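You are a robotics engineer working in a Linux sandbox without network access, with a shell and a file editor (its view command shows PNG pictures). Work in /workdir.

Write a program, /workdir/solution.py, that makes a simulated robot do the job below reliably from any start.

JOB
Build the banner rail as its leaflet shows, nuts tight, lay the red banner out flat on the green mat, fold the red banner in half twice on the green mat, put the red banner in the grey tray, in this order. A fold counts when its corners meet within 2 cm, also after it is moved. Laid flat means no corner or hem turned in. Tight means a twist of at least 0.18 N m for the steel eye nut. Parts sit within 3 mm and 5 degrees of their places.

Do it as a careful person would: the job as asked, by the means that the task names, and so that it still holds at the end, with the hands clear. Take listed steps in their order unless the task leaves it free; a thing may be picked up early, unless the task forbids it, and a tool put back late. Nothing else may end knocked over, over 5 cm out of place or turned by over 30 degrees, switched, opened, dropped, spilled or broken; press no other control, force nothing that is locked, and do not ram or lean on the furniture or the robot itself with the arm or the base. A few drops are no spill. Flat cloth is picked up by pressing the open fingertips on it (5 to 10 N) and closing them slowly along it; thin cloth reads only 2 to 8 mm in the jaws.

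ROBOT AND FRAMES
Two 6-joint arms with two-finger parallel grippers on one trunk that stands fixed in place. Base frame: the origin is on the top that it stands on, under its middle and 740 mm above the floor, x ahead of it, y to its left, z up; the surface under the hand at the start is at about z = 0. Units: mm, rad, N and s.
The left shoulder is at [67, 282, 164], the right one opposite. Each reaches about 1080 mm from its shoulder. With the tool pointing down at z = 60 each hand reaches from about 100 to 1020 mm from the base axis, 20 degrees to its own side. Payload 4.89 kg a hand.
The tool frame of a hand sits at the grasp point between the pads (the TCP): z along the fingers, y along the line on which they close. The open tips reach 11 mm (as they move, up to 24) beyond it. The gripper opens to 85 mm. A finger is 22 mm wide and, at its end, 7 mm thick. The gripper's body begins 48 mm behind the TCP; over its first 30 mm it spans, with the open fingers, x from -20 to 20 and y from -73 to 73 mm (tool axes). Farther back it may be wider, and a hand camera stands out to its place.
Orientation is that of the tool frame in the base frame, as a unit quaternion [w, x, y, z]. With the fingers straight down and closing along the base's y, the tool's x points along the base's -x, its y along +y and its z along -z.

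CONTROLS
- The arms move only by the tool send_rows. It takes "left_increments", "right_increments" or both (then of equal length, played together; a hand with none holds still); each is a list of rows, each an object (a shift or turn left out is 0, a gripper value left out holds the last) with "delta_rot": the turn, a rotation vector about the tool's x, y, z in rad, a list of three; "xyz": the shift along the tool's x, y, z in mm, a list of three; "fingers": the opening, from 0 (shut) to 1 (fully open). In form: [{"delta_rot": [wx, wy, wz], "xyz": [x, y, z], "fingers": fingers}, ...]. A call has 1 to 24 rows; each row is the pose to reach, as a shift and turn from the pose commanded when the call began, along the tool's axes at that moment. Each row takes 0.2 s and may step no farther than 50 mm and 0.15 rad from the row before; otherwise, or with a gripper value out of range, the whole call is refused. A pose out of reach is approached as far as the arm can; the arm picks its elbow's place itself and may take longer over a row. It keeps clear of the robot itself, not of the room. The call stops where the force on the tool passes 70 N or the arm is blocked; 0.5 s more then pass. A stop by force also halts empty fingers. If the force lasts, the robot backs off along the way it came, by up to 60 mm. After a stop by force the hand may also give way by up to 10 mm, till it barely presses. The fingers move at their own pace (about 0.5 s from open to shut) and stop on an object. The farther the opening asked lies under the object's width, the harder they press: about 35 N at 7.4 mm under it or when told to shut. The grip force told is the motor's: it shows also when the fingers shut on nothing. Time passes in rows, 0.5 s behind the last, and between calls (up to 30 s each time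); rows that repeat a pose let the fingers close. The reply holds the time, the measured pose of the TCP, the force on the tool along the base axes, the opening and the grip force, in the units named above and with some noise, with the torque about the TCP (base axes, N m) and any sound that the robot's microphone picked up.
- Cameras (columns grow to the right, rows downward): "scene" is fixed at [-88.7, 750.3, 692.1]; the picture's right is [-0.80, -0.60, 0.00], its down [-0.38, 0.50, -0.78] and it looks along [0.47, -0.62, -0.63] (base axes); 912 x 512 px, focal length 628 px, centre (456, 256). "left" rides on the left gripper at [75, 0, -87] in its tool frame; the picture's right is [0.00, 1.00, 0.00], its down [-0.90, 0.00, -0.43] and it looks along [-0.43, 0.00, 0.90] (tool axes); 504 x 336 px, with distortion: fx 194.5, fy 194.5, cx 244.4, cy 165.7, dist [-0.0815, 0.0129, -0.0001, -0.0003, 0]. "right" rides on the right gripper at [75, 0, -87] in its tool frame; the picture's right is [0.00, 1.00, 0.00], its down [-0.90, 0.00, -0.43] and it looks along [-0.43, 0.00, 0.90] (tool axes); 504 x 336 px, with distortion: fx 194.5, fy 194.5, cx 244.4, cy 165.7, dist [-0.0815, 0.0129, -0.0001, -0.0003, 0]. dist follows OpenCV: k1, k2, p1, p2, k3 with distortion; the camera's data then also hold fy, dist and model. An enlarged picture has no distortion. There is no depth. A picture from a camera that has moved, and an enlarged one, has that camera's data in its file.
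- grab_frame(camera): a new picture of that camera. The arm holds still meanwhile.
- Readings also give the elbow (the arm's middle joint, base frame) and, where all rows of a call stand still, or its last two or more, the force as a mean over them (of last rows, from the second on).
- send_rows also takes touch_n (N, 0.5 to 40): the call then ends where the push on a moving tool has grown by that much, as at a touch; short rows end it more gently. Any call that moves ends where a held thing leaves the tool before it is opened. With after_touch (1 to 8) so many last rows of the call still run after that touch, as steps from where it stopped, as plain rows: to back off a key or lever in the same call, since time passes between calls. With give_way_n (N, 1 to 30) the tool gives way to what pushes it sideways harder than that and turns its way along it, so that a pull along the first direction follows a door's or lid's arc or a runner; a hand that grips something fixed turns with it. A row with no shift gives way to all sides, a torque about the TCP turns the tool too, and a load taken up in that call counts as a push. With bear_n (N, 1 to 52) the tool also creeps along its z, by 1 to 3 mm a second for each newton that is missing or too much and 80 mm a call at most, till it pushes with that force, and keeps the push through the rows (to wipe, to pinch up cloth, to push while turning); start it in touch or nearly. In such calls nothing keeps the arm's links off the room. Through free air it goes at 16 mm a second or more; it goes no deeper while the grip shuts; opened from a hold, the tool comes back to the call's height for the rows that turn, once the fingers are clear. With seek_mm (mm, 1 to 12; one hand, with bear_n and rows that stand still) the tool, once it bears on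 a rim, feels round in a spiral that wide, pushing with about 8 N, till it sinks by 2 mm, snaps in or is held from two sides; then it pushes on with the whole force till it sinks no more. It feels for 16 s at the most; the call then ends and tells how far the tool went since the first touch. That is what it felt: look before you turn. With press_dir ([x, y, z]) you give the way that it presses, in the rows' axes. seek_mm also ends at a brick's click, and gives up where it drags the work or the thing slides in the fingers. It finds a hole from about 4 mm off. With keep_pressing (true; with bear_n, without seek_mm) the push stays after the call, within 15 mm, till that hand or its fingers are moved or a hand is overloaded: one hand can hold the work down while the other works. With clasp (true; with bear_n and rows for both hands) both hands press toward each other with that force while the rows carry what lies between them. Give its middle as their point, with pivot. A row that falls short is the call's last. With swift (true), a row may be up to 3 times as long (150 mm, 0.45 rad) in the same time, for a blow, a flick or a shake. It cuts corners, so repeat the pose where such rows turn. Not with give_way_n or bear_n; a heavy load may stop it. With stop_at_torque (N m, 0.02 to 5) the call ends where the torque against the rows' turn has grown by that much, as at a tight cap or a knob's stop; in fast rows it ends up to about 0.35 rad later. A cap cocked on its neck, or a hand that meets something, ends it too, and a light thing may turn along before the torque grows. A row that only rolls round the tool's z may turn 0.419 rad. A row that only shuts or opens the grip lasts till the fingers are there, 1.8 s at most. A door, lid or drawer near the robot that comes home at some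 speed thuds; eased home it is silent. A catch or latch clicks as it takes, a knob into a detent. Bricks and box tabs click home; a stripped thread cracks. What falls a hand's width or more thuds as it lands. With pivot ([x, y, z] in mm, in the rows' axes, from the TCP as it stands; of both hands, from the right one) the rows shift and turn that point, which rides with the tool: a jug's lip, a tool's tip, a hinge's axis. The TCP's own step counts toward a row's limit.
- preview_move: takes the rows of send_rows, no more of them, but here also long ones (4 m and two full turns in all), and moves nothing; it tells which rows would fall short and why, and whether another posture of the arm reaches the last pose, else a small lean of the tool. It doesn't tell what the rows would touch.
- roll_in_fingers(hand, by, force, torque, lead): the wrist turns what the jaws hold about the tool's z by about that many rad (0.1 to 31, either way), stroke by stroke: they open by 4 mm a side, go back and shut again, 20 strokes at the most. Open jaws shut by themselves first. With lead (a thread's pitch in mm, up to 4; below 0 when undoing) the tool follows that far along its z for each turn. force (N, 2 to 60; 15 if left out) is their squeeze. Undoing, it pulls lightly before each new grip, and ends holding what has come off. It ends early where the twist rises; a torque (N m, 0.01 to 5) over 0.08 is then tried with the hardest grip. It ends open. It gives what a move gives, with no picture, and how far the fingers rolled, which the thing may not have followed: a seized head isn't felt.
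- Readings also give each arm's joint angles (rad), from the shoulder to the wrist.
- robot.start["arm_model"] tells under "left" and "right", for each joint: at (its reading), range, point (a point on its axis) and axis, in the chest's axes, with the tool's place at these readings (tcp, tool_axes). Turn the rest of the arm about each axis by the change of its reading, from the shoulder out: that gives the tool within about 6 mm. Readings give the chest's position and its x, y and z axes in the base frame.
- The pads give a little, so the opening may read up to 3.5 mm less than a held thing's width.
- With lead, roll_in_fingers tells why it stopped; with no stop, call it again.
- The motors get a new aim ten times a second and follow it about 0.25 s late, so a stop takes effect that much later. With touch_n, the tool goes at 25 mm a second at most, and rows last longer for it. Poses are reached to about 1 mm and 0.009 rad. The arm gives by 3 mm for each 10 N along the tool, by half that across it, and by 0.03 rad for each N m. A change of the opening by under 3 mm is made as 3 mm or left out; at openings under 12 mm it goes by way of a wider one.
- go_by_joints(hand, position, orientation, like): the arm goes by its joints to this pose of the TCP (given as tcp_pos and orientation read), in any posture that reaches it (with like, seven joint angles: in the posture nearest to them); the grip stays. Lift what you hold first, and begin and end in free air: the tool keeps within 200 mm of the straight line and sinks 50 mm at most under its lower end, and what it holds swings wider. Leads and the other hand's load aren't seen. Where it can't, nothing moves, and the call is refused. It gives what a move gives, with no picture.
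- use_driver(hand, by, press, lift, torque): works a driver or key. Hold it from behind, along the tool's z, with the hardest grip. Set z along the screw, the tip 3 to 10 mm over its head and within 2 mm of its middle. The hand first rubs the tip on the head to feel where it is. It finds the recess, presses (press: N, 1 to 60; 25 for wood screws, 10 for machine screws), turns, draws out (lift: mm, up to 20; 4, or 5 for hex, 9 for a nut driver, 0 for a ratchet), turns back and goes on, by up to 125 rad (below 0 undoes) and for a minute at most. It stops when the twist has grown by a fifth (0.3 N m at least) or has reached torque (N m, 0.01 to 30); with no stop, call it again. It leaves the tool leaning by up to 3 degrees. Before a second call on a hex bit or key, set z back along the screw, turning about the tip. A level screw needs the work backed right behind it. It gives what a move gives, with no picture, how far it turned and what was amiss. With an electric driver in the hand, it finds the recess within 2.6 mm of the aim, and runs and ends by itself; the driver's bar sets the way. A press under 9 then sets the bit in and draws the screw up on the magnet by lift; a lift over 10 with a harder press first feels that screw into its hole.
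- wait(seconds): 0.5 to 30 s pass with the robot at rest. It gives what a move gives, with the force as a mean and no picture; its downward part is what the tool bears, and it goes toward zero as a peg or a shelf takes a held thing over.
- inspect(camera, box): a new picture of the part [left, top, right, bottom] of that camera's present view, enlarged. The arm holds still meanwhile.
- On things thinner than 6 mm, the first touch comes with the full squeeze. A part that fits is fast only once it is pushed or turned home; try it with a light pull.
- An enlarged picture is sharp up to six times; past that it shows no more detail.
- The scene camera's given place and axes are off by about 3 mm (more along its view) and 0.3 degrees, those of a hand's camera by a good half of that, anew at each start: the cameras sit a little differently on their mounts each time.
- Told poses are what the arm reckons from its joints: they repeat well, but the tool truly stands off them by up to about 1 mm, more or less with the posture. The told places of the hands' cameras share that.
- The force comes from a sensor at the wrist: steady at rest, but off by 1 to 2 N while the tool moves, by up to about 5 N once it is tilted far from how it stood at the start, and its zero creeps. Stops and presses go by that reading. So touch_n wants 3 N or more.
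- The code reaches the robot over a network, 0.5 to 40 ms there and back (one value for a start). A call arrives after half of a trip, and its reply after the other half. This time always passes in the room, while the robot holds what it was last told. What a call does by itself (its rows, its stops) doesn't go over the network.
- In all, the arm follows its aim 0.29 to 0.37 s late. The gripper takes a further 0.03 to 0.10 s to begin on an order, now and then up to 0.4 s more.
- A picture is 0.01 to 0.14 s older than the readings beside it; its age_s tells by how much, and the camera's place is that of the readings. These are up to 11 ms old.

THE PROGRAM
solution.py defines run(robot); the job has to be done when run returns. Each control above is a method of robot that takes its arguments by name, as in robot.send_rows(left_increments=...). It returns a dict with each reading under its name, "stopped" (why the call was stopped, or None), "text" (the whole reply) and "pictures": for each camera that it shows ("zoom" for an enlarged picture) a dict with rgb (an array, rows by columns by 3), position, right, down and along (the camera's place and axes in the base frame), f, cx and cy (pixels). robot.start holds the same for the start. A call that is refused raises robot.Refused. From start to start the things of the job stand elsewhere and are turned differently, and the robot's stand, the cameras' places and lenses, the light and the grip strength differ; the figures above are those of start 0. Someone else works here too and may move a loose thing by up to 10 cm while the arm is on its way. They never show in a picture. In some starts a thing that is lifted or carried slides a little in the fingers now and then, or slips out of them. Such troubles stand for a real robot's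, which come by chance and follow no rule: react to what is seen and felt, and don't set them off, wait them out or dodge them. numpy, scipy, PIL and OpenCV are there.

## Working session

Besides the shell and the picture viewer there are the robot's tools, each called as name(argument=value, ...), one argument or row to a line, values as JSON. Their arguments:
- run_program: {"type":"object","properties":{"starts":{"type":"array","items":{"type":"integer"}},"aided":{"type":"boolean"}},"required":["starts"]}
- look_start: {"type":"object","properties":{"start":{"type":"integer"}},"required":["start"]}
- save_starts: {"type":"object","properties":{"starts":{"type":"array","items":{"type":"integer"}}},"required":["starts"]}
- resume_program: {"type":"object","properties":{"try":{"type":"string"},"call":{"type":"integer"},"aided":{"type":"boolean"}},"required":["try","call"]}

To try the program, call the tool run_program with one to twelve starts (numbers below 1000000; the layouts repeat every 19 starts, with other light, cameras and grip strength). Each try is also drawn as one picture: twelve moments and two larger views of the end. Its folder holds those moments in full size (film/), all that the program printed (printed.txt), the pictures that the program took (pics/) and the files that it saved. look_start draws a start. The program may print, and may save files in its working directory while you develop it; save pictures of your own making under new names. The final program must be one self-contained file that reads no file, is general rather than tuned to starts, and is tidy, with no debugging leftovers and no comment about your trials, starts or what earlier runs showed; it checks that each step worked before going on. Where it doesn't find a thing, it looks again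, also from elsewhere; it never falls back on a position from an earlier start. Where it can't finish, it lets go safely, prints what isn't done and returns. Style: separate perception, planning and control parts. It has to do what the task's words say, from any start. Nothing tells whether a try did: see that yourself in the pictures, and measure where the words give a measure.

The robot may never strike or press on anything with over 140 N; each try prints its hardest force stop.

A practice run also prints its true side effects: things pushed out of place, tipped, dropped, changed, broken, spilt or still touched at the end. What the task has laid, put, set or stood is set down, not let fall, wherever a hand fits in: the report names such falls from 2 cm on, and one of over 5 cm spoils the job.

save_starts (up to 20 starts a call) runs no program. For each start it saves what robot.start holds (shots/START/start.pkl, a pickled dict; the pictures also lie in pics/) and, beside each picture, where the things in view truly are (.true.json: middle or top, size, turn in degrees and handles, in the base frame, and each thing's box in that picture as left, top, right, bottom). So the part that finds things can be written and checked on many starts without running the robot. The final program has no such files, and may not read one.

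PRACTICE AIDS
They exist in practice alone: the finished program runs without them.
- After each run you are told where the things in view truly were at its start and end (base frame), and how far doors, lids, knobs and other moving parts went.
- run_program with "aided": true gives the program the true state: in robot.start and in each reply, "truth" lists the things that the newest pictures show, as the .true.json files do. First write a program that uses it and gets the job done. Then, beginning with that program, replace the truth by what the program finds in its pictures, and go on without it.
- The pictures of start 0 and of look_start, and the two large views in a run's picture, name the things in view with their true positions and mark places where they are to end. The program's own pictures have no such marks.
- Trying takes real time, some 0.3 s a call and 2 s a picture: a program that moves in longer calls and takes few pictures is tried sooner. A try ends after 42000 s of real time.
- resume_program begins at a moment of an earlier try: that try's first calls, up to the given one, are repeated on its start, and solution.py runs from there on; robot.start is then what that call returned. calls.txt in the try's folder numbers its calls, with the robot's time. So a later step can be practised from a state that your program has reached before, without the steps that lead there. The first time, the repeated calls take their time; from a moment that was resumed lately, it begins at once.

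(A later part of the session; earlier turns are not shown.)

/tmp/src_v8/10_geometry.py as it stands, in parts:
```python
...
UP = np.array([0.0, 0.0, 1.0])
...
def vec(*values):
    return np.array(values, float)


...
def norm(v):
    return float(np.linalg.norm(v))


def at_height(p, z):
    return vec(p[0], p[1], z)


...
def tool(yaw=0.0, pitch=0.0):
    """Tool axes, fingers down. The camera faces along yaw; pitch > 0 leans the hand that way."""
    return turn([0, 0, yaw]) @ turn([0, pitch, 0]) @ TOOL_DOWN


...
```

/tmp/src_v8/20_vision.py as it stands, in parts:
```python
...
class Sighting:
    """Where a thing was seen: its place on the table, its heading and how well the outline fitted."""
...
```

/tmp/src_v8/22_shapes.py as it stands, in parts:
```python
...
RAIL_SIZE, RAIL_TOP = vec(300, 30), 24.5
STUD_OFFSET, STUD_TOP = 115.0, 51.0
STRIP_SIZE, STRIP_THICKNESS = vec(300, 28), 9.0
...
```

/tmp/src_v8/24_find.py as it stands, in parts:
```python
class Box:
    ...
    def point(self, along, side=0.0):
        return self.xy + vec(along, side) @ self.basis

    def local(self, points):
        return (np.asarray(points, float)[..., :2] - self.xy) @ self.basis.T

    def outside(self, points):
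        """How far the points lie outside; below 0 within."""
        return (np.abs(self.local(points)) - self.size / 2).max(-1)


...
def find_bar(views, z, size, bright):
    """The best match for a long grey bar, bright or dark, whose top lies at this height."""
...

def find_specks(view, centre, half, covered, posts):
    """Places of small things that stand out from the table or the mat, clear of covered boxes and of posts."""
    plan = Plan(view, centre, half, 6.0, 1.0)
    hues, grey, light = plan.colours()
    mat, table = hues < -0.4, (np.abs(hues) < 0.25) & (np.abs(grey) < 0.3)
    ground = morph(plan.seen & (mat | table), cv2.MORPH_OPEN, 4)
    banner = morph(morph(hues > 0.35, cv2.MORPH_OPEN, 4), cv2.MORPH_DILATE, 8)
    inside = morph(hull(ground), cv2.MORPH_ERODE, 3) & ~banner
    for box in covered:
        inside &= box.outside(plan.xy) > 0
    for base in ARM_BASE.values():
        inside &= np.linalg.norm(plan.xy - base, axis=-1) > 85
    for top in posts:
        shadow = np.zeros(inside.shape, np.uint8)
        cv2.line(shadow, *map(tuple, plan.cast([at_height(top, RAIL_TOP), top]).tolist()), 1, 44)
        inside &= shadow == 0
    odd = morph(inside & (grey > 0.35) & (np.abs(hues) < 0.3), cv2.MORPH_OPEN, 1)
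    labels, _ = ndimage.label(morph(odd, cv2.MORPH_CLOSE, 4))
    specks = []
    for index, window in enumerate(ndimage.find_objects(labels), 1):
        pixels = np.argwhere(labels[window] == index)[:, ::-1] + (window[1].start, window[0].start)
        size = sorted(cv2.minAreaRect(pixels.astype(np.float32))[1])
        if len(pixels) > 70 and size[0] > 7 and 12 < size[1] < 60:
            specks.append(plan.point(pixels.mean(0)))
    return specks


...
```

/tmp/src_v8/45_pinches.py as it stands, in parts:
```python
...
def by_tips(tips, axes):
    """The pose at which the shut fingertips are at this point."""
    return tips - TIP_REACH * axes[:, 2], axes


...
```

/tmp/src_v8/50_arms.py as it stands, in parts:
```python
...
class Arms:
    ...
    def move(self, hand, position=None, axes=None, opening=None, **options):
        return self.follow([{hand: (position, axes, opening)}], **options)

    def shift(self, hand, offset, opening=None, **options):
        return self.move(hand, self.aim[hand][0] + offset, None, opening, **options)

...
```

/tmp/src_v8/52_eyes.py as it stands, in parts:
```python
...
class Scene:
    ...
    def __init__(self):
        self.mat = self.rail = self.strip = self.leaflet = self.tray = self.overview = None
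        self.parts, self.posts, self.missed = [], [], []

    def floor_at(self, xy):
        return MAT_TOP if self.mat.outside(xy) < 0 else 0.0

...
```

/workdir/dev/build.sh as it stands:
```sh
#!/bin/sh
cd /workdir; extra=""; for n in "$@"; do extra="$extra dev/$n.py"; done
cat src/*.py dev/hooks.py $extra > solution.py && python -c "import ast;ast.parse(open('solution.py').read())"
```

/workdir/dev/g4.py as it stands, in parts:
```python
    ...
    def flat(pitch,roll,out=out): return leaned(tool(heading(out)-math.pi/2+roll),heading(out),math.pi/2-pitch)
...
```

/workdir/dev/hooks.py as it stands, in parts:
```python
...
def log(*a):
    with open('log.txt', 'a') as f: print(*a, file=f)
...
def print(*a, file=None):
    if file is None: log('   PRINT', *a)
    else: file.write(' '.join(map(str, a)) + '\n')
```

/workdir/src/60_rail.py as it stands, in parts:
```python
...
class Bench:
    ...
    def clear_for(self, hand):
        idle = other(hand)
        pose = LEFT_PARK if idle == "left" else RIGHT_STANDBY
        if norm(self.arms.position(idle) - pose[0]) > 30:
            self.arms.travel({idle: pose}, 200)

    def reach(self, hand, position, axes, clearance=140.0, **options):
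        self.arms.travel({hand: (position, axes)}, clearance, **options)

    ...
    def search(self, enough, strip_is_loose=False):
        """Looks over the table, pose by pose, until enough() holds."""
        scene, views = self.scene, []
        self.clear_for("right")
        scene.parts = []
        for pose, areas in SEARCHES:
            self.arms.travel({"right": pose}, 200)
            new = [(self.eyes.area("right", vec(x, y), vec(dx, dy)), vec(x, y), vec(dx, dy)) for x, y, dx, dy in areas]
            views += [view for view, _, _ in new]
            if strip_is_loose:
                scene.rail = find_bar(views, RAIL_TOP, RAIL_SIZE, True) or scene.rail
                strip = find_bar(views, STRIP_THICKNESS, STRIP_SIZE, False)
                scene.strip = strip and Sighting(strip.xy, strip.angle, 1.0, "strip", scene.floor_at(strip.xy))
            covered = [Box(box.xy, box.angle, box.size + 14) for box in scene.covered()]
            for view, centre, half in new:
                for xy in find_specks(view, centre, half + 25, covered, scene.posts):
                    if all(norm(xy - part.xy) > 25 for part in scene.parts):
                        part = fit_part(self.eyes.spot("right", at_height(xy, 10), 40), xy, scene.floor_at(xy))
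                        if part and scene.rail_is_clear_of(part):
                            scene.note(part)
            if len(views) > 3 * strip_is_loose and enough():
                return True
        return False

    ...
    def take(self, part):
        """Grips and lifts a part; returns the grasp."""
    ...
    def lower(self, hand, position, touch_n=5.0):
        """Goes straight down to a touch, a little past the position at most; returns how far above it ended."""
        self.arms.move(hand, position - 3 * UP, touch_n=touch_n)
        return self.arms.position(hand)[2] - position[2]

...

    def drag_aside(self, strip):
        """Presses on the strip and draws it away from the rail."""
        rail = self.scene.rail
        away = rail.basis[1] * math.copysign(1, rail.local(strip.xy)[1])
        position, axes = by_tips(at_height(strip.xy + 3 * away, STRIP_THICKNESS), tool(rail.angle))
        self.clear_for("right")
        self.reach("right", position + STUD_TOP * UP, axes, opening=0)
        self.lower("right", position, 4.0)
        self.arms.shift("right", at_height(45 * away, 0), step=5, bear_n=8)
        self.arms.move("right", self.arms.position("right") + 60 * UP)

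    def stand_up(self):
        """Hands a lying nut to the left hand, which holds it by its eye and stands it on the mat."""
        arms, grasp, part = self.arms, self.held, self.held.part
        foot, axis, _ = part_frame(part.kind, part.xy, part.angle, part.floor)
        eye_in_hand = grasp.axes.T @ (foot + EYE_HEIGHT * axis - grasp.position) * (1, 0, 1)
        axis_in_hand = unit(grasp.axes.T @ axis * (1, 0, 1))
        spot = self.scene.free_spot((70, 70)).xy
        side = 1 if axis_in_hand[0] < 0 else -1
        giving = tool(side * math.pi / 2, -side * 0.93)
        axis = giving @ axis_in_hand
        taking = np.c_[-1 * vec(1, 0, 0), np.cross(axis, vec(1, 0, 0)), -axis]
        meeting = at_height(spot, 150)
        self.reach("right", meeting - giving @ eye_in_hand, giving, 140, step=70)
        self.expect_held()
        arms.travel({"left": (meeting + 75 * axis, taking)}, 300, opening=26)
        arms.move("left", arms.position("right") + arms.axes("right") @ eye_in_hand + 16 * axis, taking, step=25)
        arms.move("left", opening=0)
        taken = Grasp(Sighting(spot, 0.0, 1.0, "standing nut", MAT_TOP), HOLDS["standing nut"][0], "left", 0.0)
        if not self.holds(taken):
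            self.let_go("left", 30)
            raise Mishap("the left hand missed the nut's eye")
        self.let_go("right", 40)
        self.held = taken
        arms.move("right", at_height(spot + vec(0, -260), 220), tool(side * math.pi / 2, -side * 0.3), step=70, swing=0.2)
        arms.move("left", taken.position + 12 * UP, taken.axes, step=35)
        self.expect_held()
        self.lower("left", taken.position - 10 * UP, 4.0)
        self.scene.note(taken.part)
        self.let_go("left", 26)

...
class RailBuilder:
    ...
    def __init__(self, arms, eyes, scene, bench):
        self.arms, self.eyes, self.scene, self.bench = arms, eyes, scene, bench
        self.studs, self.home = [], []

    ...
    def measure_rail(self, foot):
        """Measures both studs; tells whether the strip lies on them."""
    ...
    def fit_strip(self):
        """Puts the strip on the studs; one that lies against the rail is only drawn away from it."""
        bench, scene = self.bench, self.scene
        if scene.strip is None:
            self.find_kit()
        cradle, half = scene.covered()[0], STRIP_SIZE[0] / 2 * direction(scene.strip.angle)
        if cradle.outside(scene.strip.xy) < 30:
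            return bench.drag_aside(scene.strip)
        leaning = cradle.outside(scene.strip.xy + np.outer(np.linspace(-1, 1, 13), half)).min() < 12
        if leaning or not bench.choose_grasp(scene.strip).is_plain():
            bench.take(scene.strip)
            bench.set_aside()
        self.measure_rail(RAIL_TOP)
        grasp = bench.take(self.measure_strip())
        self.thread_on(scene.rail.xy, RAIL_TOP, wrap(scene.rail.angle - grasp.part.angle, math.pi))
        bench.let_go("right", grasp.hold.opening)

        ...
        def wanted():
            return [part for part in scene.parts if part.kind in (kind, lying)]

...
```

```bash
cd /workdir; grep -n "class Sighting" -A12 src/*.py | head -20; python - <<'E'
def rep(a,b):
    global s
    assert s.count(a)==1,(a,s.count(a)); s=s.replace(a,b)
p='src/24_find.py'; s=open(p).read()
rep('''def find_specks(''','''def find_strip(views):
    """The loose strip, lying flat or standing on an edge, or None."""
    for kind, z, width in (("strip", STRIP_THICKNESS, STRIP_SIZE[1]), ("standing strip", 20.0, 15.0)):
        bar = find_bar(views, z, vec(STRIP_SIZE[0], width), False)
        if bar:
            return Sighting(bar.xy, bar.angle, 1.0, kind)
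    return None


def find_specks(''')
open(p,'w').write(s)
p='src/52_eyes.py'; s=open(p).read()
rep("self.parts, self.posts, self.missed = [], [], []","self.parts, self.studs, self.posts, self.missed = [], [], [], []")
open(p,'w').write(s)
p='src/60_rail.py'; s=open(p).read()
rep('''                scene.rail = find_bar(views, RAIL_TOP, RAIL_SIZE, True) or scene.rail
                strip = find_bar(views, STRIP_THICKNESS, STRIP_SIZE, False)
                scene.strip = strip and Sighting(strip.xy, strip.angle, 1.0, "strip", scene.floor_at(strip.xy))
''','''                if not scene.studs:
                    scene.rail = find_bar(views, RAIL_TOP, RAIL_SIZE, True) or scene.rail
                scene.strip = find_strip(views)
                if scene.strip:
                    scene.strip.floor = scene.floor_at(scene.strip.xy)
''')
a=s.index("    def drag_aside("); b=s.index("    def stand_up(")
s=s[:a]+'''    def drag_aside(self, strip):
        """Presses on the strip and draws it away from the rail; from the groove beside the mat it goes lengthwise."""
        arms, rail = self.arms, self.scene.rail
        along, side = rail.local(strip.xy)
        position, axes = by_tips(at_height(strip.xy, STRIP_THICKNESS), tool(rail.angle))
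        self.clear_for("right")
        self.reach("right", position + STUD_TOP * UP, axes, opening=0)
        in_groove = self.lower("right", position, 4.0) < 1 and self.scene.mat.outside(strip.xy) < 20
        goal = rail.point(-200, side) if in_groove else rail.point(along, side + math.copysign(45, side))
        arms.shift("right", at_height(goal - strip.xy, 0), step=norm(goal - strip.xy) / 18, bear_n=8)
        arms.move("right", arms.position("right") + 60 * UP)

'''+s[b:]
rep("self.studs, self.home = [], []","self.home = []")
s=s.replace("self.studs","self.scene.studs")
rep('''        if cradle.outside(scene.strip.xy) < 30:''','''        if scene.strip.kind != "strip" or cradle.outside(scene.strip.xy) < 30:''')
rep('''one that lies against the rail is only drawn away from it.''','''one that cannot be gripped as it lies is only drawn aside.''')
rep('''        self.measure_rail(RAIL_TOP)
''','''        scene.studs = []
        self.measure_rail(RAIL_TOP)
''')
open(p,'w').write(s)
E
sed -n '/^class RailBuilder/,$p' src/60_rail.py | awk 'length>120'; grep -n "studs" src/60_rail.py
```

```text
src/20_vision.py:173:class Sighting:
src/20_vision.py-174-    """Where a thing was seen: its place on the table, its heading and how well the outline fitted."""
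src/20_vision.py-175-
src/20_vision.py-176-    def __init__(self, xy, angle, score=1.0, kind="", floor=0.0):
src/20_vision.py-177-        self.xy, self.angle, self.score, self.kind, self.floor = np.asarray(xy, float), angle, score, kind, floor
src/20_vision.py-178-
src/20_vision.py-179-
src/20_vision.py-180-def fit_outline(view, shape, xy, reach, angles=(0.0,), blur=0.8):
src/20_vision.py-181-    """Searches round xy, and over the angles, for the pose at which shape(eye, xy, angle) fits best."""
src/20_vision.py-182-    ticks = np.arange(-reach, reach + 0.01, 1.3 * blur)
src/20_vision.py-183-    shifts = np.stack(np.meshgrid(ticks, ticks), -1).reshape(-1, 2)
src/20_vision.py-184-    leads = []
src/20_vision.py-185-    for angle in angles:
            grasp = bench.take(min(wanted(), key=lambda part: norm(part.xy - scene.mat.xy) - 1000 * (part.kind == kind)))
57:                if not scene.studs:
264:    """Puts the strip, the spacers and the eye nuts on the rail's studs, as the leaflet shows."""
306:        """Measures both studs; tells whether the strip lies on them."""
310:            raise Mishap("the studs were not seen clearly")
311:        self.scene.studs = [look[0] for look in looks]
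312:        self.home = self.home or list(self.scene.studs)
313:        self.scene.rail = Box(np.mean(self.scene.studs, 0), heading(span), RAIL_SIZE)
328:        """Puts the strip on the studs; one that cannot be gripped as it lies is only drawn aside."""
339:        scene.studs = []
353:        """Lowers the held part, turned by this angle, over the studs until its underside is at the seat."""
389:        self.thread_on(self.scene.studs[index], STRIP_TOP, -grasp.yaw)
393:        self.scene.studs[index], _, seen = self.look_at_stud(self.scene.studs[index], STRIP_TOP + SPACER_HEIGHT)
399:            self.scene.studs[index] = self.look_at_stud(self.scene.studs[index], seat)[0]
401:        wound = arm_heading("right", at_height(self.scene.studs[index], 90)) + WRIST_RANGE
403:        self.thread_on(self.scene.studs[index], STUD_TOP - 2.2, yaw - grasp.yaw)
```

```bash
cd /workdir; python - <<'E'
p='src/60_rail.py'; s=open(p).read()
a='''            grasp = bench.take(min(wanted(), key=lambda part: norm(part.xy - scene.mat.xy) - 1000 * (part.kind == kind)))'''
assert a in s
s=s.replace(a,'''            grasp = bench.take(min(wanted(), key=lambda part: (part.kind != kind, norm(part.xy - scene.mat.xy))))''')
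open(p,'w').write(s)
E
dev/build.sh f2 v4 f4 p3
```

```text
(no output)
```

run_program(
  starts=[313,317,318,329,325,327],
  aided=true,
)

```text
start 313: the program ran to its end; ended at 132 s after 128 calls; force stops 0; side effects: none; picture: runs/063_start313/film.png
truly, at the start (base frame, mm): black clamp strip middle [335.0, 309.0, 5.0], turned 5.0 degrees; white nylon spacer middle [228.0, 432.0, 5.0], turned 68.0 degrees; white nylon spacer middle [340.0, 411.0, 5.0], turned 73.0 degrees; steel eye nut middle [478.0, 378.0, 8.0], turned -180.0 degrees; steel eye nut middle [388.0, 449.0, 8.0], turned -36.0 degrees; red banner middle [359.0, -37.0, 25.0], its own corners [[294.0, -137.0, 4.0], [380.0, -95.0, 4.0], [520.0, -39.0, 22.0], [330.0, -47.0, 69.0]], 22% lying open; green mat top [372.0, -100.0, 3.0], turned -90.0 degrees; grey tray top [382.0, -515.0, 4.0], turned -91.0 degrees; banner rail leaflet middle [644.0, 200.0, 133.0], turned -90.0 degrees; banner rail middle [372.0, 235.0, 29.0], turned 0.0 degrees
truly, at the end (base frame, mm): black clamp strip middle [372.0, 233.0, 29.0], turned 0.0 degrees; white nylon spacer middle [340.0, 411.0, 5.0], turned 73.0 degrees; steel eye nut middle [478.0, 378.0, 8.0], turned -180.0 degrees; steel eye nut middle [388.0, 449.0, 8.0], turned -36.0 degrees; red banner middle [359.0, -37.0, 25.0], its own corners [[294.0, -137.0, 4.0], [380.0, -95.0, 4.0], [520.0, -39.0, 22.0], [330.0, -47.0, 69.0]], 22% lying open; banner rail leaflet middle [644.0, 200.0, 133.0], turned -90.0 degrees; banner rail middle [372.0, 234.0, 29.0], turned 0.0 degrees

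start 317: the program ran to its end; ended at 125 s after 115 calls; force stops 0; side effects: none; picture: runs/063_start317/film.png
truly, at the start (base frame, mm): black clamp strip middle [297.0, 254.0, 5.0], turned 179.0 degrees; white nylon spacer middle [365.0, 319.0, 5.0], turned 155.0 degrees; white nylon spacer middle [40.0, 226.0, 5.0], turned -77.0 degrees; steel eye nut middle [259.0, 411.0, 8.0], turned 128.0 degrees; red banner middle [314.0, -169.0, 24.0], its own corners [[216.0, -249.0, 4.0], [309.0, -219.0, 4.0], [466.0, -239.0, 4.0], [333.0, -106.0, 39.0]], 24% lying open; green mat top [322.0, -150.0, 3.0], turned -90.0 degrees; grey tray top [319.0, -582.0, 4.0], turned -82.0 degrees; banner rail leaflet middle [594.0, 150.0, 133.0], turned -90.0 degrees; banner rail middle [322.0, 185.0, 29.0], turned 0.0 degrees
truly, at the end (base frame, mm): black clamp strip middle [321.0, 185.0, 29.0], turned -180.0 degrees; white nylon spacer middle [365.0, 319.0, 5.0], turned 155.0 degrees; white nylon spacer middle [40.0, 226.0, 5.0], turned -77.0 degrees; steel eye nut middle [259.0, 411.0, 8.0], turned 128.0 degrees; steel eye nut middle [90.0, 282.0, 8.0], turned 79.0 degrees; red banner middle [314.0, -169.0, 24.0], its own corners [[216.0, -249.0, 4.0], [309.0, -219.0, 4.0], [466.0, -239.0, 4.0], [333.0, -106.0, 39.0]], 24% lying open; green mat top [322.0, -150.0, 3.0], turned -90.0 degrees; grey tray top [319.0, -582.0, 4.0], turned -82.0 degrees; banner rail leaflet middle [594.0, 150.0, 133.0], turned -90.0 degrees; banner rail middle [322.0, 185.0, 29.0], turned 0.0 degrees

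start 318: the program ran to its end; ended at 180 s after 173 calls; force stops 0; side effects: none; picture: runs/063_start318/film.png
truly, at the start (base frame, mm): black clamp strip middle [323.0, 244.0, 5.0], turned -1.0 degrees; white nylon spacer middle [51.0, 286.0, 5.0], turned 14.0 degrees; white nylon spacer middle [378.0, 402.0, 5.0], turned -44.0 degrees; steel eye nut middle [282.0, 404.0, 8.0], turned 101.0 degrees; steel eye nut middle [423.0, 356.0, 8.0], turned 172.0 degrees; red banner middle [326.0, -177.0, 23.0], its own corners [[211.0, -254.0, 4.0], [318.0, -257.0, 4.0], [479.0, -253.0, 4.0], [343.0, -102.0, 4.0]], 31% lying open; green mat top [322.0, -150.0, 3.0], turned -90.0 degrees; banner rail leaflet middle [594.0, 150.0, 133.0], turned -90.0 degrees; banner rail middle [322.0, 185.0, 29.0], turned 0.0 degrees
truly, at the end (base frame, mm): black clamp strip middle [322.0, 185.0, 29.0], turned 0.0 degrees; white nylon spacer middle [51.0, 286.0, 5.0], turned 14.0 degrees; white nylon spacer middle [378.0, 402.0, 5.0], turned -44.0 degrees; steel eye nut middle [282.0, 404.0, 8.0], turned 101.0 degrees; steel eye nut middle [404.0, 385.0, 8.0], turned 128.0 degrees; red banner middle [326.0, -177.0, 23.0], its own corners [[211.0, -254.0, 4.0], [318.0, -257.0, 4.0], [479.0, -253.0, 4.0], [343.0, -102.0, 4.0]], 31% lying open; grey tray top [359.0, -594.0, 4.0], turned -96.0 degrees; banner rail leaflet middle [594.0, 150.0, 133.0], turned -90.0 degrees; banner rail middle [321.0, 185.0, 29.0], turned 0.0 degrees

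start 329: the program ran to its end; ended at 153 s after 139 calls; force stops 0; side effects: none; picture: runs/063_start329/film.png
truly, at the start (base frame, mm): black clamp strip middle [307.0, 479.0, 5.0], turned 5.0 degrees; white nylon spacer middle [198.0, 357.0, 5.0], turned -131.0 degrees; white nylon spacer middle [392.0, 359.0, 5.0], turned -49.0 degrees; steel eye nut middle [495.0, 335.0, 8.0], turned 146.0 degrees; steel eye nut middle [453.0, 406.0, 8.0], turned 52.0 degrees; red banner middle [347.0, -101.0, 27.0], its own corners [[226.0, -152.0, 4.0], [336.0, -159.0, 4.0], [480.0, -197.0, 12.0], [363.0, -36.0, 52.0]], 23% lying open; green mat top [372.0, -50.0, 3.0], turned -90.0 degrees
truly, at the end (base frame, mm): black clamp strip middle [371.0, 285.0, 29.0], turned 0.0 degrees; white nylon spacer middle [198.0, 357.0, 5.0], turned -131.0 degrees; white nylon spacer middle [392.0, 359.0, 5.0], turned -49.0 degrees; steel eye nut middle [495.0, 335.0, 8.0], turned 146.0 degrees; steel eye nut middle [453.0, 406.0, 8.0], turned 52.0 degrees; red banner middle [347.0, -101.0, 27.0], its own corners [[226.0, -152.0, 4.0], [336.0, -159.0, 4.0], [480.0, -197.0, 12.0], [363.0, -36.0, 52.0]], 23% lying open; grey tray top [317.0, -473.0, 4.0], turned -102.0 degrees; banner rail leaflet middle [644.0, 250.0, 133.0], turned -90.0 degrees; banner rail middle [371.0, 285.0, 29.0], turned 0.0 degrees

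start 325: the program ran to its end; ended at 94 s after 95 calls; force stops 0; side effects: none; picture: runs/063_start325/film.png
truly, at the start (base frame, mm): black clamp strip middle [368.0, 299.0, 5.0], turned -2.0 degrees; white nylon spacer middle [593.0, 460.0, 5.0], turned 127.0 degrees; white nylon spacer middle [242.0, 399.0, 5.0], turned -10.0 degrees; steel eye nut middle [485.0, 400.0, 8.0], turned 90.0 degrees; steel eye nut middle [328.0, 450.0, 8.0], turned 117.0 degrees; red banner middle [361.0, -112.0, 27.0], its own corners [[287.0, -202.0, 4.0], [369.0, -169.0, 4.0], [480.0, -174.0, 7.0], [373.0, -75.0, 52.0]], 21% lying open; green mat top [372.0, -100.0, 3.0], turned -90.0 degrees; grey tray top [452.0, -519.0, 4.0], turned -91.0 degrees; banner rail leaflet middle [644.0, 200.0, 133.0], turned -90.0 degrees; banner rail middle [372.0, 235.0, 29.0], turned 0.0 degrees
truly, at the end (base frame, mm): black clamp strip middle [372.0, 234.0, 29.0], turned 0.0 degrees; white nylon spacer middle [593.0, 460.0, 5.0], turned 127.0 degrees; steel eye nut middle [485.0, 400.0, 8.0], turned 90.0 degrees; red banner middle [361.0, -112.0, 27.0], its own corners [[287.0, -202.0, 4.0], [369.0, -169.0, 4.0], [480.0, -174.0, 7.0], [373.0, -75.0, 52.0]], 21% lying open; grey tray top [452.0, -519.0, 4.0], turned -91.0 degrees; banner rail leaflet middle [644.0, 200.0, 133.0], turned -90.0 degrees; banner rail middle [372.0, 234.0, 29.0], turned 0.0 degrees

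start 327: the program ran to its end; ended at 119 s after 117 calls; force stops 0; side effects: none; picture: runs/063_start327/film.png
truly, at the start (base frame, mm): black clamp strip middle [284.0, 264.0, 5.0], turned 1.0 degrees; white nylon spacer middle [188.0, 314.0, 5.0], turned 52.0 degrees; white nylon spacer middle [377.0, 425.0, 5.0], turned -130.0 degrees; steel eye nut middle [263.0, 392.0, 8.0], turned 166.0 degrees; steel eye nut middle [450.0, 377.0, 8.0], turned 155.0 degrees; red banner middle [323.0, -114.0, 22.0], its own corners [[215.0, -198.0, 4.0], [311.0, -188.0, 4.0], [486.0, -181.0, 4.0], [342.0, -17.0, 4.0]], 33% lying open; green mat top [322.0, -150.0, 3.0], turned -90.0 degrees; grey tray top [346.0, -604.0, 4.0], turned -77.0 degrees; banner rail leaflet middle [600.0, 178.0, 133.0], turned -91.0 degrees; banner rail middle [322.0, 185.0, 29.0], turned 0.0 degrees
truly, at the end (base frame, mm): black clamp strip middle [322.0, 185.0, 29.0], turned 0.0 degrees; white nylon spacer middle [188.0, 314.0, 5.0], turned 52.0 degrees; white nylon spacer middle [377.0, 425.0, 5.0], turned -130.0 degrees; steel eye nut middle [263.0, 392.0, 8.0], turned 166.0 degrees; steel eye nut middle [450.0, 377.0, 8.0], turned 155.0 degrees; red banner middle [323.0, -114.0, 22.0], its own corners [[215.0, -198.0, 4.0], [311.0, -188.0, 4.0], [486.0, -181.0, 4.0], [342.0, -17.0, 4.0]], 33% lying open; green mat top [322.0, -150.0, 3.0], turned -90.0 degrees; grey tray top [346.0, -604.0, 4.0], turned -77.0 degrees; banner rail leaflet middle [600.0, 178.0, 133.0], turned -91.0 degrees; banner rail middle [322.0, 185.0, 29.0], turned 0.0 degrees
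```

```bash
cd /workdir; for s in 313 317 318 329 325 327; do echo "== $s"; awk '/CASE/{f=1} f' runs/063_start$s/log.txt | grep "CASE\|PRINT\|DRAG\|truth \|has_strip\|lower<drag\|drag_aside<.*bear\|^System" | cut -c1-130 | sed 's#/workdir.*##' | head -18; done
```

```text
== 313
   = CASE 1 (0, 12, 0) 
   PRINT trying again: dropped on purpose
   = has_strip False
   = has_strip True
   truth strip(372.0,233.0,29.0)/0.0/180
SystemError: strip is on
== 317
   = CASE 5 (0, -40, 0) 
   PRINT trying again: dropped on purpose
   = has_strip False
   = DRAG [strip (321.8,145.8) 0 s1.00]
   truth strip(322.0,146.0,5.0)/180.0/0
69 76.8 lower<drag_aside touch_n=4 r(322.1,146.0,32.4) F(0.4,0.3,1.4) T0.01 j0.92 w0.0 STOP the force on the tool changed by as mu
70 81.0 drag_aside<fit_strip bear_n=8 r(123.3,146.2,32.5) F(2.5,-0.1,7.0) T0.00 j1.22 w0.0 
   = has_strip False
   = has_strip True
   truth strip(321.0,185.0,29.0)/-180.0/0
SystemError: strip is on
== 318
   = CASE 6 (0, 0, 0.16) 
   PRINT trying again: dropped on purpose
   = has_strip False
   = DRAG [strip (322.5,187.5) 10 s1.00]
   truth strip(322.0,187.0,29.0)/10.0/0
71 70.6 lower<drag_aside touch_n=4 r(322.8,186.7,57.0) F(-1.0,-0.4,1.3) T0.01 j0.96 w0.0 STOP the force on the tool changed by as 
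72 74.8 drag_aside<fit_strip bear_n=8 r(322.8,232.2,51.3) F(-1.1,-2.3,6.9) T0.02 j1.00 w0.0 
   = has_strip False
   = DRAG [strip (315.6,230.0) 29 s1.00]
   truth strip(322.0,230.0,22.0)/30.0/12
95 98.6 lower<drag_aside touch_n=4 r(316.3,229.9,51.9) F(-0.9,-0.1,1.2) T0.02 j1.00 w0.0 STOP the force on the tool changed by as 
96 102.8 drag_aside<fit_strip bear_n=8 r(316.5,274.1,47.9) F(-1.1,-3.8,7.0) T0.02 j1.03 w0.0 
   = has_strip False
   PRINT trying again: the strip is no longer where it was seen
   = has_strip False
   = has_strip True
   truth strip(322.0,185.0,29.0)/0.0/0
SystemError: strip is on
== 329
   = CASE 5 (0, -40, 0) 
   PRINT trying again: dropped on purpose
   = has_strip False
   = DRAG [strip (371.3,243.6) 0 s1.00]
   truth strip(371.0,245.0,5.0)/0.0/0
91 97.4 lower<drag_aside touch_n=4 r(371.0,243.9,32.5) F(0.0,-0.2,1.1) T0.01 j0.95 w0.0 STOP the force on the tool changed by as m
92 101.6 drag_aside<fit_strip bear_n=8 r(173.2,244.0,32.4) F(3.2,-0.4,7.3) T0.02 j1.20 w0.0 
   = has_strip False
   = has_strip True
   truth strip(371.0,285.0,29.0)/0.0/0
SystemError: strip is on
== 325
   = CASE 1 (0, 12, 0) 
   PRINT trying again: dropped on purpose
   = has_strip False
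   = has_strip True
   truth strip(372.0,234.0,29.0)/0.0/180
SystemError: strip is on
== 327
   = CASE 3 (0, 42, 0) 
   PRINT trying again: dropped on purpose
   = has_strip False
   = DRAG [strip (323.7,227.9) 0 s1.00]
   truth strip(322.0,229.0,5.0)/0.0/0
71 73.1 lower<drag_aside touch_n=4 r(324.2,227.9,32.8) F(-0.6,0.5,1.3) T0.01 j0.99 w0.0 STOP the force on the tool changed by as m
72 77.4 drag_aside<fit_strip bear_n=8 r(323.9,272.4,33.0) F(0.1,-3.8,10.3) T0.02 j1.03 w0.0 
   = has_strip False
   = has_strip True
   truth strip(322.0,185.0,29.0)/0.0/0
SystemError: strip is on
```

```bash
cd /workdir; cat src/30_banner.py
```

```text
# ======================================================================================
# Perception: the banner
# ======================================================================================

BANNER_SIZE, BANNER_TOP = vec(434, 275), 4.5
OUTLINE_STEP = 2.0
EAR_GAP, RAISED_GAP = 8.5, 10.0
BORDER_INSET, PRINT_WARMTH = 17.0, 0.6
# Stretches of the outline (from, to, allowed miss) in which a straight edge is sought beside a tip.
EDGE_FITS = ((8, 80, 2.6), (26, 90, 2.2), (8, 80, 4.0), (8, 54, 2.2), (6, 34, 2.0))
BLUNT_FITS = ((26, 90, 2.6), (44, 108, 2.6))

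# An edge that leaves a tip: its direction, its normal into the cloth, how far it runs straight,
# and whether the border printed on the banner's front runs beside it.
Leg = namedtuple("Leg", "along normal length bordered")
# A place where the outline juts out. If it has two straight legs, xy is where they meet and gap how far
# the cloth stays from there. The first leg lies clockwise of the second; front tells which face is up.
Tip = namedtuple("Tip", "xy angle inward legs gap front")


def redness(rgb):
    logs = np.log(rgb.astype(np.float32) + 4)
    return logs[..., 0] - logs[..., 1]


def fit_line(points):
    """A point on the best line, its direction from the first point to the last, and the worst miss."""
    middle = points.mean(0)
    along = np.linalg.svd(points - middle, full_matrices=False)[2][0]
    along = along * np.sign(along @ (points[-1] - points[0]))
    return middle, along, float(np.abs((points - middle) @ across(along)).max())


def meet(a, u, b, v):
    return a + u * ((b - a) @ across(v)) / (u @ across(v))


class Cloth:
    """The banner seen from above: its mask in a plan and its outline, counterclockwise."""

    def __init__(self, plan, mask):
        self.plan, self.mask, self.redness = plan, mask, redness(plan.rgb)
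        green = plan.seen & (plan.colours()[0] < -0.4)
        self.front_redness = (np.median(self.redness[green]) if green.sum() > 100 else -0.4) + 1.41
        self.area, self.centre = mask.sum() * plan.pitch ** 2, plan.xy[mask].mean(0)
        self.cut_off = bool((morph(mask, cv2.MORPH_DILATE, 2) & ~np.pad(plan.seen[1:-1, 1:-1], 1)).any())
        self.depths = (ndimage.distance_transform_edt(mask) - ndimage.distance_transform_edt(~mask)) * plan.pitch
        ring = max(cv2.findContours(mask.astype(np.uint8), cv2.RETR_EXTERNAL, cv2.CHAIN_APPROX_NONE)[0], key=len)
        ring = ndimage.gaussian_filter1d(plan.point(ring[::-1, 0]), 1.0, axis=0, mode="wrap")
        lengths = np.r_[0, np.cumsum(np.linalg.norm(np.diff(ring, axis=0), axis=1))]
        marks = np.arange(0, lengths[-1], OUTLINE_STEP)
        self.outline = np.stack([np.interp(marks, lengths, ring[:, k]) for k in (0, 1)], 1)

    def depth(self, points):
        """How far the points lie within the outline; below 0 outside."""
        return self.sample(self.depths, np.atleast_2d(points))

    def stretch(self, index, start, end):
        """The outline from start to end millimetres on from a point of it."""
        steps = np.arange(start, end + np.sign(end - start), np.sign(end - start) * OUTLINE_STEP) / OUTLINE_STEP
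        return self.outline[(index + steps.astype(int)) % len(self.outline)]

    def sample(self, image, points):
        return ndimage.map_coordinates(image, np.moveaxis(self.plan.pixel(points), -1, 0)[::-1], order=1, mode="nearest")

    def straight_run(self, index, way, fits):
        """A point on the straight edge that leaves a point of the outline, its direction and its length."""
        for start, end, slack in fits:
            point, along, miss = fit_line(self.stretch(index, way * start, way * end))
            if miss < slack:
                return point, along, end
        return point, along, 0

    def leg(self, xy, along, normal, length):
        steps = np.arange(26, np.clip(length, 34, 64), 3.0)[:, None, None]
        insets = (BORDER_INSET + np.arange(-5, 6, 1.0))[None, :, None]
        paleness = -self.sample(self.redness, xy + along * steps + normal * insets)
        beside = -self.sample(self.redness, xy + along * steps[:, 0] + normal * 7)
        return Leg(along, normal, length, bool(np.mean(paleness.max(1) - beside > 0.3) > 0.7))

    def tip_at(self, index):
        xy, gap = self.outline[index], 0.0
        close, beyond = ([self.straight_run(index, way, fits) for way in (1, -1)] for fits in (EDGE_FITS, BLUNT_FITS))
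        for runs, skew, farthest in ((close, 0.3, 32), ((close[0], beyond[1]), 0.25, 45), ((beyond[0], close[1]), 0.25, 45),
                                     (close, 0.6, 32)):
            (a, u, length_u), (b, v, length_v) = runs
            angle = (heading(v) - heading(u)) % (2 * math.pi)
            if min(length_u, length_v) > 0 and abs(angle - math.pi / 2) < skew and norm(meet(a, u, b, v) - xy) < farthest:
                xy = meet(a, u, b, v)
                gap = self.distance_to(xy)
                break
        near = self.mask & (np.linalg.norm(self.plan.xy - xy, axis=-1) < 60 + gap)
        legs = (self.leg(xy, u, across(u), length_u), self.leg(xy, v, -across(v), length_v))
        front = np.percentile(self.redness[near & (self.depths > 1)], 65) > self.front_redness
        return Tip(xy, angle, unit(self.plan.xy[near].mean(0) - xy), legs, gap, bool(front))

    def tip_near(self, corner):
        return self.tip_at(np.linalg.norm(self.outline - corner - 20 * unit(corner - self.centre), axis=1).argmin())

    def tips(self):
        back, ahead = (np.roll(self.outline, shift, 0) - self.outline for shift in (13, -13))
        angles = (np.arctan2(back[:, 1], back[:, 0]) - np.arctan2(ahead[:, 1], ahead[:, 0])) % (2 * math.pi)
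        sharpest = (angles == ndimage.minimum_filter1d(angles, 33, mode="wrap")) & (angles < 2.6)
        tips = []
        for tip in sorted(map(self.tip_at, np.flatnonzero(sharpest)), key=cornerness, reverse=True):
            if all(norm(tip.xy - better.xy) > 15 for better in tips):
                tips.append(tip)
        return tips

    def distance_to(self, xy):
        return float(np.linalg.norm(self.outline - xy, axis=1).min())

    def handedness(self, tip):
        """1 if a long hem seems to leave a tip as its second leg, -1 if as its first, else 0."""
        steps = np.arange(50, 470, 10.0)
        first, second = (10 * np.cumprod(self.depth(tip.xy + 12 * leg.normal + steps[:, None] * leg.along) > -0.06 * steps).sum()
                         for leg in tip.legs)
        return int(np.sign(second - first)) if max(first, second) > 280 else 0


def cornerness(tip):
    """How surely a tip is one of the banner's own corners, lying open: above 2 it can be trusted."""
    shorter, longer = sorted(leg.length for leg in tip.legs)
    borders = sum(leg.bordered for leg in tip.legs)
    score = 1.0 + min(shorter, 60) / 40 - (longer < 54) - tip.gap / 25 - max(0.0, abs(tip.angle - math.pi / 2) - 0.12) / 0.2
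    return max(score, -1.0) + ((-2.0, -1.0, 2.0)[borders] if tip.front or borders else 0.0)


def find_cloth(view, ground, centre, half, pitch=1.5, z=BANNER_TOP):
    """The banner within half of centre, or None. On the ground (mat or tray) its pale print is told from what is bare."""
    plan = Plan(view, centre, half, z, pitch)
    red = plan.seen & (plan.colours()[0] > 0.3)
    warm, near = warmth(cv2.GaussianBlur(plan.rgb, (0, 0), 0.7)), morph(red, cv2.MORPH_DILATE, 30 / pitch)
    within = plan.seen & (ground.outside(plan.xy) < -4)
    bare = warm[within & ~morph(red, cv2.MORPH_DILATE, 8 / pitch)]
    pale = within & near & (warm > (np.percentile(bare, 30) + PRINT_WARMTH) / 2) if bare.size else red
    mask = morph(red, cv2.MORPH_CLOSE, 4 / pitch) | pale
    mask = largest(ndimage.binary_fill_holes(morph(mask, cv2.MORPH_OPEN, 1)))
    return Cloth(plan, mask) if mask.sum() * pitch ** 2 > 600 else None


class Sheet:
    """Four straight edges fitted to a cloth: corners far left, near left, near right and far right.

    Side k ends at corner k. A corner's gap is the cloth missing there, a side's dent how much it wavers.
    """

    def __init__(self, cloth, mat):
        box = box_round(cloth.plan, cloth.mask)
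        frame = Box(box.xy, mat.angle + wrap(box.angle - mat.angle, math.pi / 2), (0, 0))
        local, self.cloth, self.dents, lines = frame.local(cloth.outline), cloth, [], []
        half = np.ptp(local, axis=0) / 2
        for axis, sign in ((1, -1), (0, 1), (1, 1), (0, -1)):
            along, out = local[:, 1 - axis], sign * local[:, axis]
            edge = (out > 0.3 * half[axis]) & (np.abs(along) < max(half[1 - axis] - 32, 0.5 * half[1 - axis]))
            points = cloth.outline[edge if edge.sum() > 5 else out > 0].astype(np.float32)
            dx, dy, x, y = cv2.fitLine(points, cv2.DIST_HUBER, 2.0, 0.01, 0.01).ravel()
            lines.append((vec(x, y), vec(dx, dy)))
            self.dents.append(float(np.ptp((points - (x, y)) @ vec(-dy, dx))))
        self.corners = np.array([meet(*lines[k], *lines[(k + 1) % 4]) for k in range(4)])
        self.tips = [cloth.tip_near(corner) for corner in self.corners]
        self.gaps = [min(cloth.distance_to(corner), tip.gap or math.inf) for corner, tip in zip(self.corners, self.tips)]
        self.front = bool(np.percentile(cloth.redness[cloth.mask], 65) > cloth.front_redness)
        self.sides = np.linalg.norm(np.roll(self.corners, 1, 0) - self.corners, axis=1)
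        self.skew = abs(norm(self.corners[0] - self.corners[2]) - norm(self.corners[1] - self.corners[3]))

    def matches(self, size, slack, gap, dent):
        """Whether it is a rectangle of this size (far side first), within these limits."""
        return (np.abs(self.sides - np.tile(size, 2)).max() < slack and self.skew < 2 * slack
                and max(self.gaps) < gap and max(self.dents) < dent)

    def lies_on(self, box, margin=4.0):
        return box.outside(self.corners).max() < margin

    def is_open(self):
        return self.matches(BANNER_SIZE, 42, 48, 38)

    def is_flat(self):
        return self.matches(BANNER_SIZE, 9, EAR_GAP, 9.5)

    def has_even_hems(self):
        """Whether the right side is as long, as straight and as sharp at its corners as a single short hem."""
        return abs(self.sides[3] - BANNER_SIZE[1]) < 13 and max(self.gaps[2:]) < 12 and self.dents[3] < 14

    def is_quartered(self):
        return self.matches(BANNER_SIZE / 2 + (2, 0), 22, 16, 36)

    def is_neat_packet(self):
        """Whether it is quartered, with straight hems and a sharp corner where they meet; its folds may bulge."""
        return self.matches(BANNER_SIZE / 2 + (2, 0), 36, 16, 16) and self.dents[0] < 7.5 and self.gaps[0] < 9.5


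# ======================================================================================
# Perception: the tray
# ======================================================================================

TRAY_SIZE, TRAY_RIM, TRAY_FLOOR = vec(322, 222), 36.0, 4.0


def beside(mat):
    """Where the search for the tray begins."""
    return Box(mat.point(-430), mat.angle - math.pi / 2, TRAY_SIZE)


def find_tray(view, guess, half):
    """The tray within half of a guessed one, or None; what the picture leaves open stays as guessed."""
    plan = Plan(view, guess.xy, half + 220, TRAY_RIM, 4.0)
    hues, grey, light = plan.colours()
    plain = np.abs(hues) < 0.25
    known = view.shows(view.project(np.dstack([plan.xy, np.full(hues.shape, TRAY_RIM)])), past_fingers=True)
    darkest = max(-0.15, np.percentile(np.where(plain & known, light, -1.0)[known], 90) - 0.75) if known.any() else 0.0
    tray = plain & (grey > np.where(light > 0.4, 0.35, 0.6)) & (light > darkest)
    ground = (hues < -0.4) | (plain & (grey < 0.35) & (light > -0.6))
    evidence = (known * (1.0 * tray - ground)).astype(np.float32)
    cut = np.ceil(np.ones(2) * half / plan.pitch).astype(int)
    best = (-math.inf,)
    for turned in np.arange(-0.7, 0.71, 0.035):
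        box = Box(guess.xy, guess.angle + turned, TRAY_SIZE)
        edges = [at_height(box.point(*(TRAY_SIZE / 2 - inset) * (i, j)), z)
                 for i in (-1, 1) for j in (-1, 1) for inset, z in ((0, TRAY_RIM), (6, 0.0))]
        pattern = cv2.fillConvexPoly(np.zeros(hues.shape, np.float32), cv2.convexHull(plan.cast(edges)), 1)
        scores = cv2.matchTemplate(evidence, pattern[cut[1]:-cut[1], cut[0]:-cut[0]], cv2.TM_CCORR)
        shifts = (np.stack(np.meshgrid(*map(np.arange, scores.shape[::-1])), -1) - cut) * plan.pitch
        scores = scores - 1.5 * np.linalg.norm(shifts, axis=-1) - 150 * abs(turned)
        best = max(best, (scores.max(), turned, *((peak(scores) - cut) * plan.pitch)))
    found = Box(guess.xy + best[2:], guess.angle + best[1], TRAY_SIZE)
    within = evidence[found.outside(plan.xy) < 0]
    return found if (within > 0).sum() > 0.2 * within.size and (within < 0).sum() < 0.06 * within.size else None
```

```bash
cd /workdir; cp -r src /tmp/src_v9; cat > dev/sp.py <<'E'
import re,glob,sys,numpy as np
def C(l): return np.array([[float(x) for x in m.split(',')] for m in re.findall(r'\(([-\d.,]+)\)',l)[:4]])
def order(c):
    return c
def S(c): return max(np.linalg.norm(a-b) for a in c for b in c)
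for run in sys.argv[1:]:
  for f in sorted(glob.glob('/workdir/runs/%s_start*/log.txt'%run)):
    L=open(f).read().split('\n'); flat=None; last=None; mat=None
    for i,l in enumerate(L):
        if 'C survey' in l: last=C(l)
        if l.strip()=='= FLAT': flat=last
        if l.strip()=='= STOW': mat=last
        if 'C tray' in l and flat is not None:
            # own corner index for the sheet's corners 0 far-left,1 near-left,2 near-right,3 far-right
            m=flat[:,:2].mean(0); idx=[int(np.argmax((flat[:,:2]-m)@d)) for d in ((1,1),(-1,1),(-1,-1),(1,-1))]
            t=C(l)[idx]; a=mat[idx]
            sh=[x for x in L[i:i+4] if '= sheet' in x]
            fmt=lambda c:' '.join('%d:(%3.0f,%3.0f,%2.0f)'%(k,*(c[k,:2]-c[:,:2].mean(0)),c[k,2]) for k in (1,2,3,0))
            print(f.split('/')[-2].replace('start',''),'z0 %2.0f'%flat[:,2].max(),'mat S%2.0f'%S(a),fmt(a),'| tray S%2.0f'%S(t),fmt(t))
E
python dev/sp.py 055 056 057 058
```

```text
055_228 z0  4 mat S15 1:( -0,  2, 4) 2:( -1,  0, 6) 3:( -5,  4, 7) 0:(  7, -6, 9) | tray S15 1:(  1,  1, 5) 2:(  1, -3, 7) 3:( -6, -4, 8) 0:(  5,  6, 9)
055_231 z0 14 mat S12 1:(  2, -2, 4) 2:( -0, -1, 6) 3:( -4,  5,10) 0:(  4, -3,15) | tray S167 1:(-122, 13, 5) 2:( 42, -4, 5) 3:( 38, -9, 8) 0:( 44, -1,13)
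055_233 z0 10 mat S15 1:(  2,  0, 4) 2:( -4,  1, 6) 3:( -3,  5, 7) 0:(  6, -7, 7) | tray S11 1:(  2, -2, 5) 2:(  1, -2, 9) 3:( -5, -2,10) 0:(  2,  6,12)
055_240 z0  4 mat S10 1:(  3, -0, 4) 2:( -0, -1, 6) 3:( -4,  5, 7) 0:(  2, -3, 7) | tray S28 1:( -9,-11, 5) 2:( -1, -2, 7) 3:(  1,  4, 8) 0:(  9, 10,10)
055_241 z0  7 mat S12 1:( -0,  1, 4) 2:( -2,  1, 6) 3:( -4,  3, 6) 0:(  6, -4,10) | tray S12 1:( -0, -5, 5) 2:(  0,  0, 9) 3:( -2,  0,11) 0:(  2,  5,11)
055_243 z0 11 mat S 9 1:(  4, -0, 4) 2:( -1, -1, 6) 3:( -4,  4, 7) 0:(  0, -2, 8) | tray S 8 1:(  0, -2, 5) 2:(  3, -1, 8) 3:( -3, -1, 9) 0:(  0,  4,10)
056_248 z0  6 mat S12 1:(  3,  0, 4) 2:( -2,  0, 6) 3:( -3,  5, 7) 0:(  3, -5, 7) | tray S31 1:( -4,  1, 5) 2:(  0, -5, 5) 3:( -4,-10, 5) 0:(  7, 14,21)
056_250 z0  5 mat S13 1:( -2, -0, 4) 2:( -2, -3, 6) 3:( -4,  5, 8) 0:(  8, -1, 8) | tray S169 1:(-120, 30, 5) 2:( 40,-24, 5) 3:( 34,-16, 8) 0:( 47, 10, 8)
056_267 z0 10 mat S13 1:(  2, -2, 4) 2:( -2, -2, 6) 3:( -4,  7, 6) 0:(  4, -2,10) | tray S21 1:( -1,  2,11) 2:(  4, -4,12) 3:( -2, -3,13) 0:( -1,  4,31)
056_281 z0  7 mat S11 1:(  2, -0, 4) 2:( -3, -2, 8) 3:( -3,  5,12) 0:(  3, -2,12) | tray S35 1:(  6, -4, 5) 2:(  4, -8,12) 3:( -7,-11,17) 0:( -4, 24,17)
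058_300 z0  7 mat S10 1:(  2,  3, 4) 2:( -1, -1, 6) 3:( -4,  3, 6) 0:(  2, -5, 8) | tray S10 1:( -2, -2, 5) 2:(  2, -0, 6) 3:( -2, -3, 7) 0:(  2,  6, 9)
058_302 z0  4 mat S16 1:(  0,  2, 4) 2:( -3, -0, 6) 3:( -4,  5, 7) 0:(  7, -6, 9) | tray S 6 1:(  2, -2, 5) 2:(  1, -0, 7) 3:( -3, -2, 8) 0:(  1,  4, 9)
058_303 z0 13 mat S13 1:(  1,  0, 4) 2:( -3, -0, 6) 3:( -4,  4, 6) 0:(  5, -4, 9) | tray S21 1:(  1, -5, 5) 2:(  3, -2, 9) 3:( -7, -2, 8) 0:(  3, 10,20)
058_304 z0  4 mat S13 1:( -2,  1, 4) 2:(  0,  1, 6) 3:( -4,  4, 6) 0:(  5, -6, 7) | tray S 8 1:( -1, -2, 5) 2:(  2, -0, 8) 3:( -4, -0, 9) 0:(  3,  4, 9)
058_305 z0  4 mat S14 1:(  4,  2, 4) 2:( -3,  0, 6) 3:( -5,  4, 7) 0:(  4, -6, 9) | tray S15 1:( -2,  2, 5) 2:(  2, -2, 7) 3:( -6, -4, 8) 0:(  6,  4,10)
058_310 z0 13 mat S17 1:(  0,  2, 4) 2:( -1,  1, 6) 3:( -5,  3, 6) 0:(  6, -7,14) | tray S17 1:(  1,  1, 5) 2:( -1, -5, 7) 3:( -5, -3, 8) 0:(  5,  7,18)
058_311 z0  4 mat S19 1:( -2,  2, 4) 2:( -4,  0, 6) 3:( -4,  6, 7) 0:( 10, -8, 9) | tray S15 1:(  2, -2, 5) 2:(  2, -1, 7) 3:( -4, -5, 8) 0:(  1,  9,11)
```

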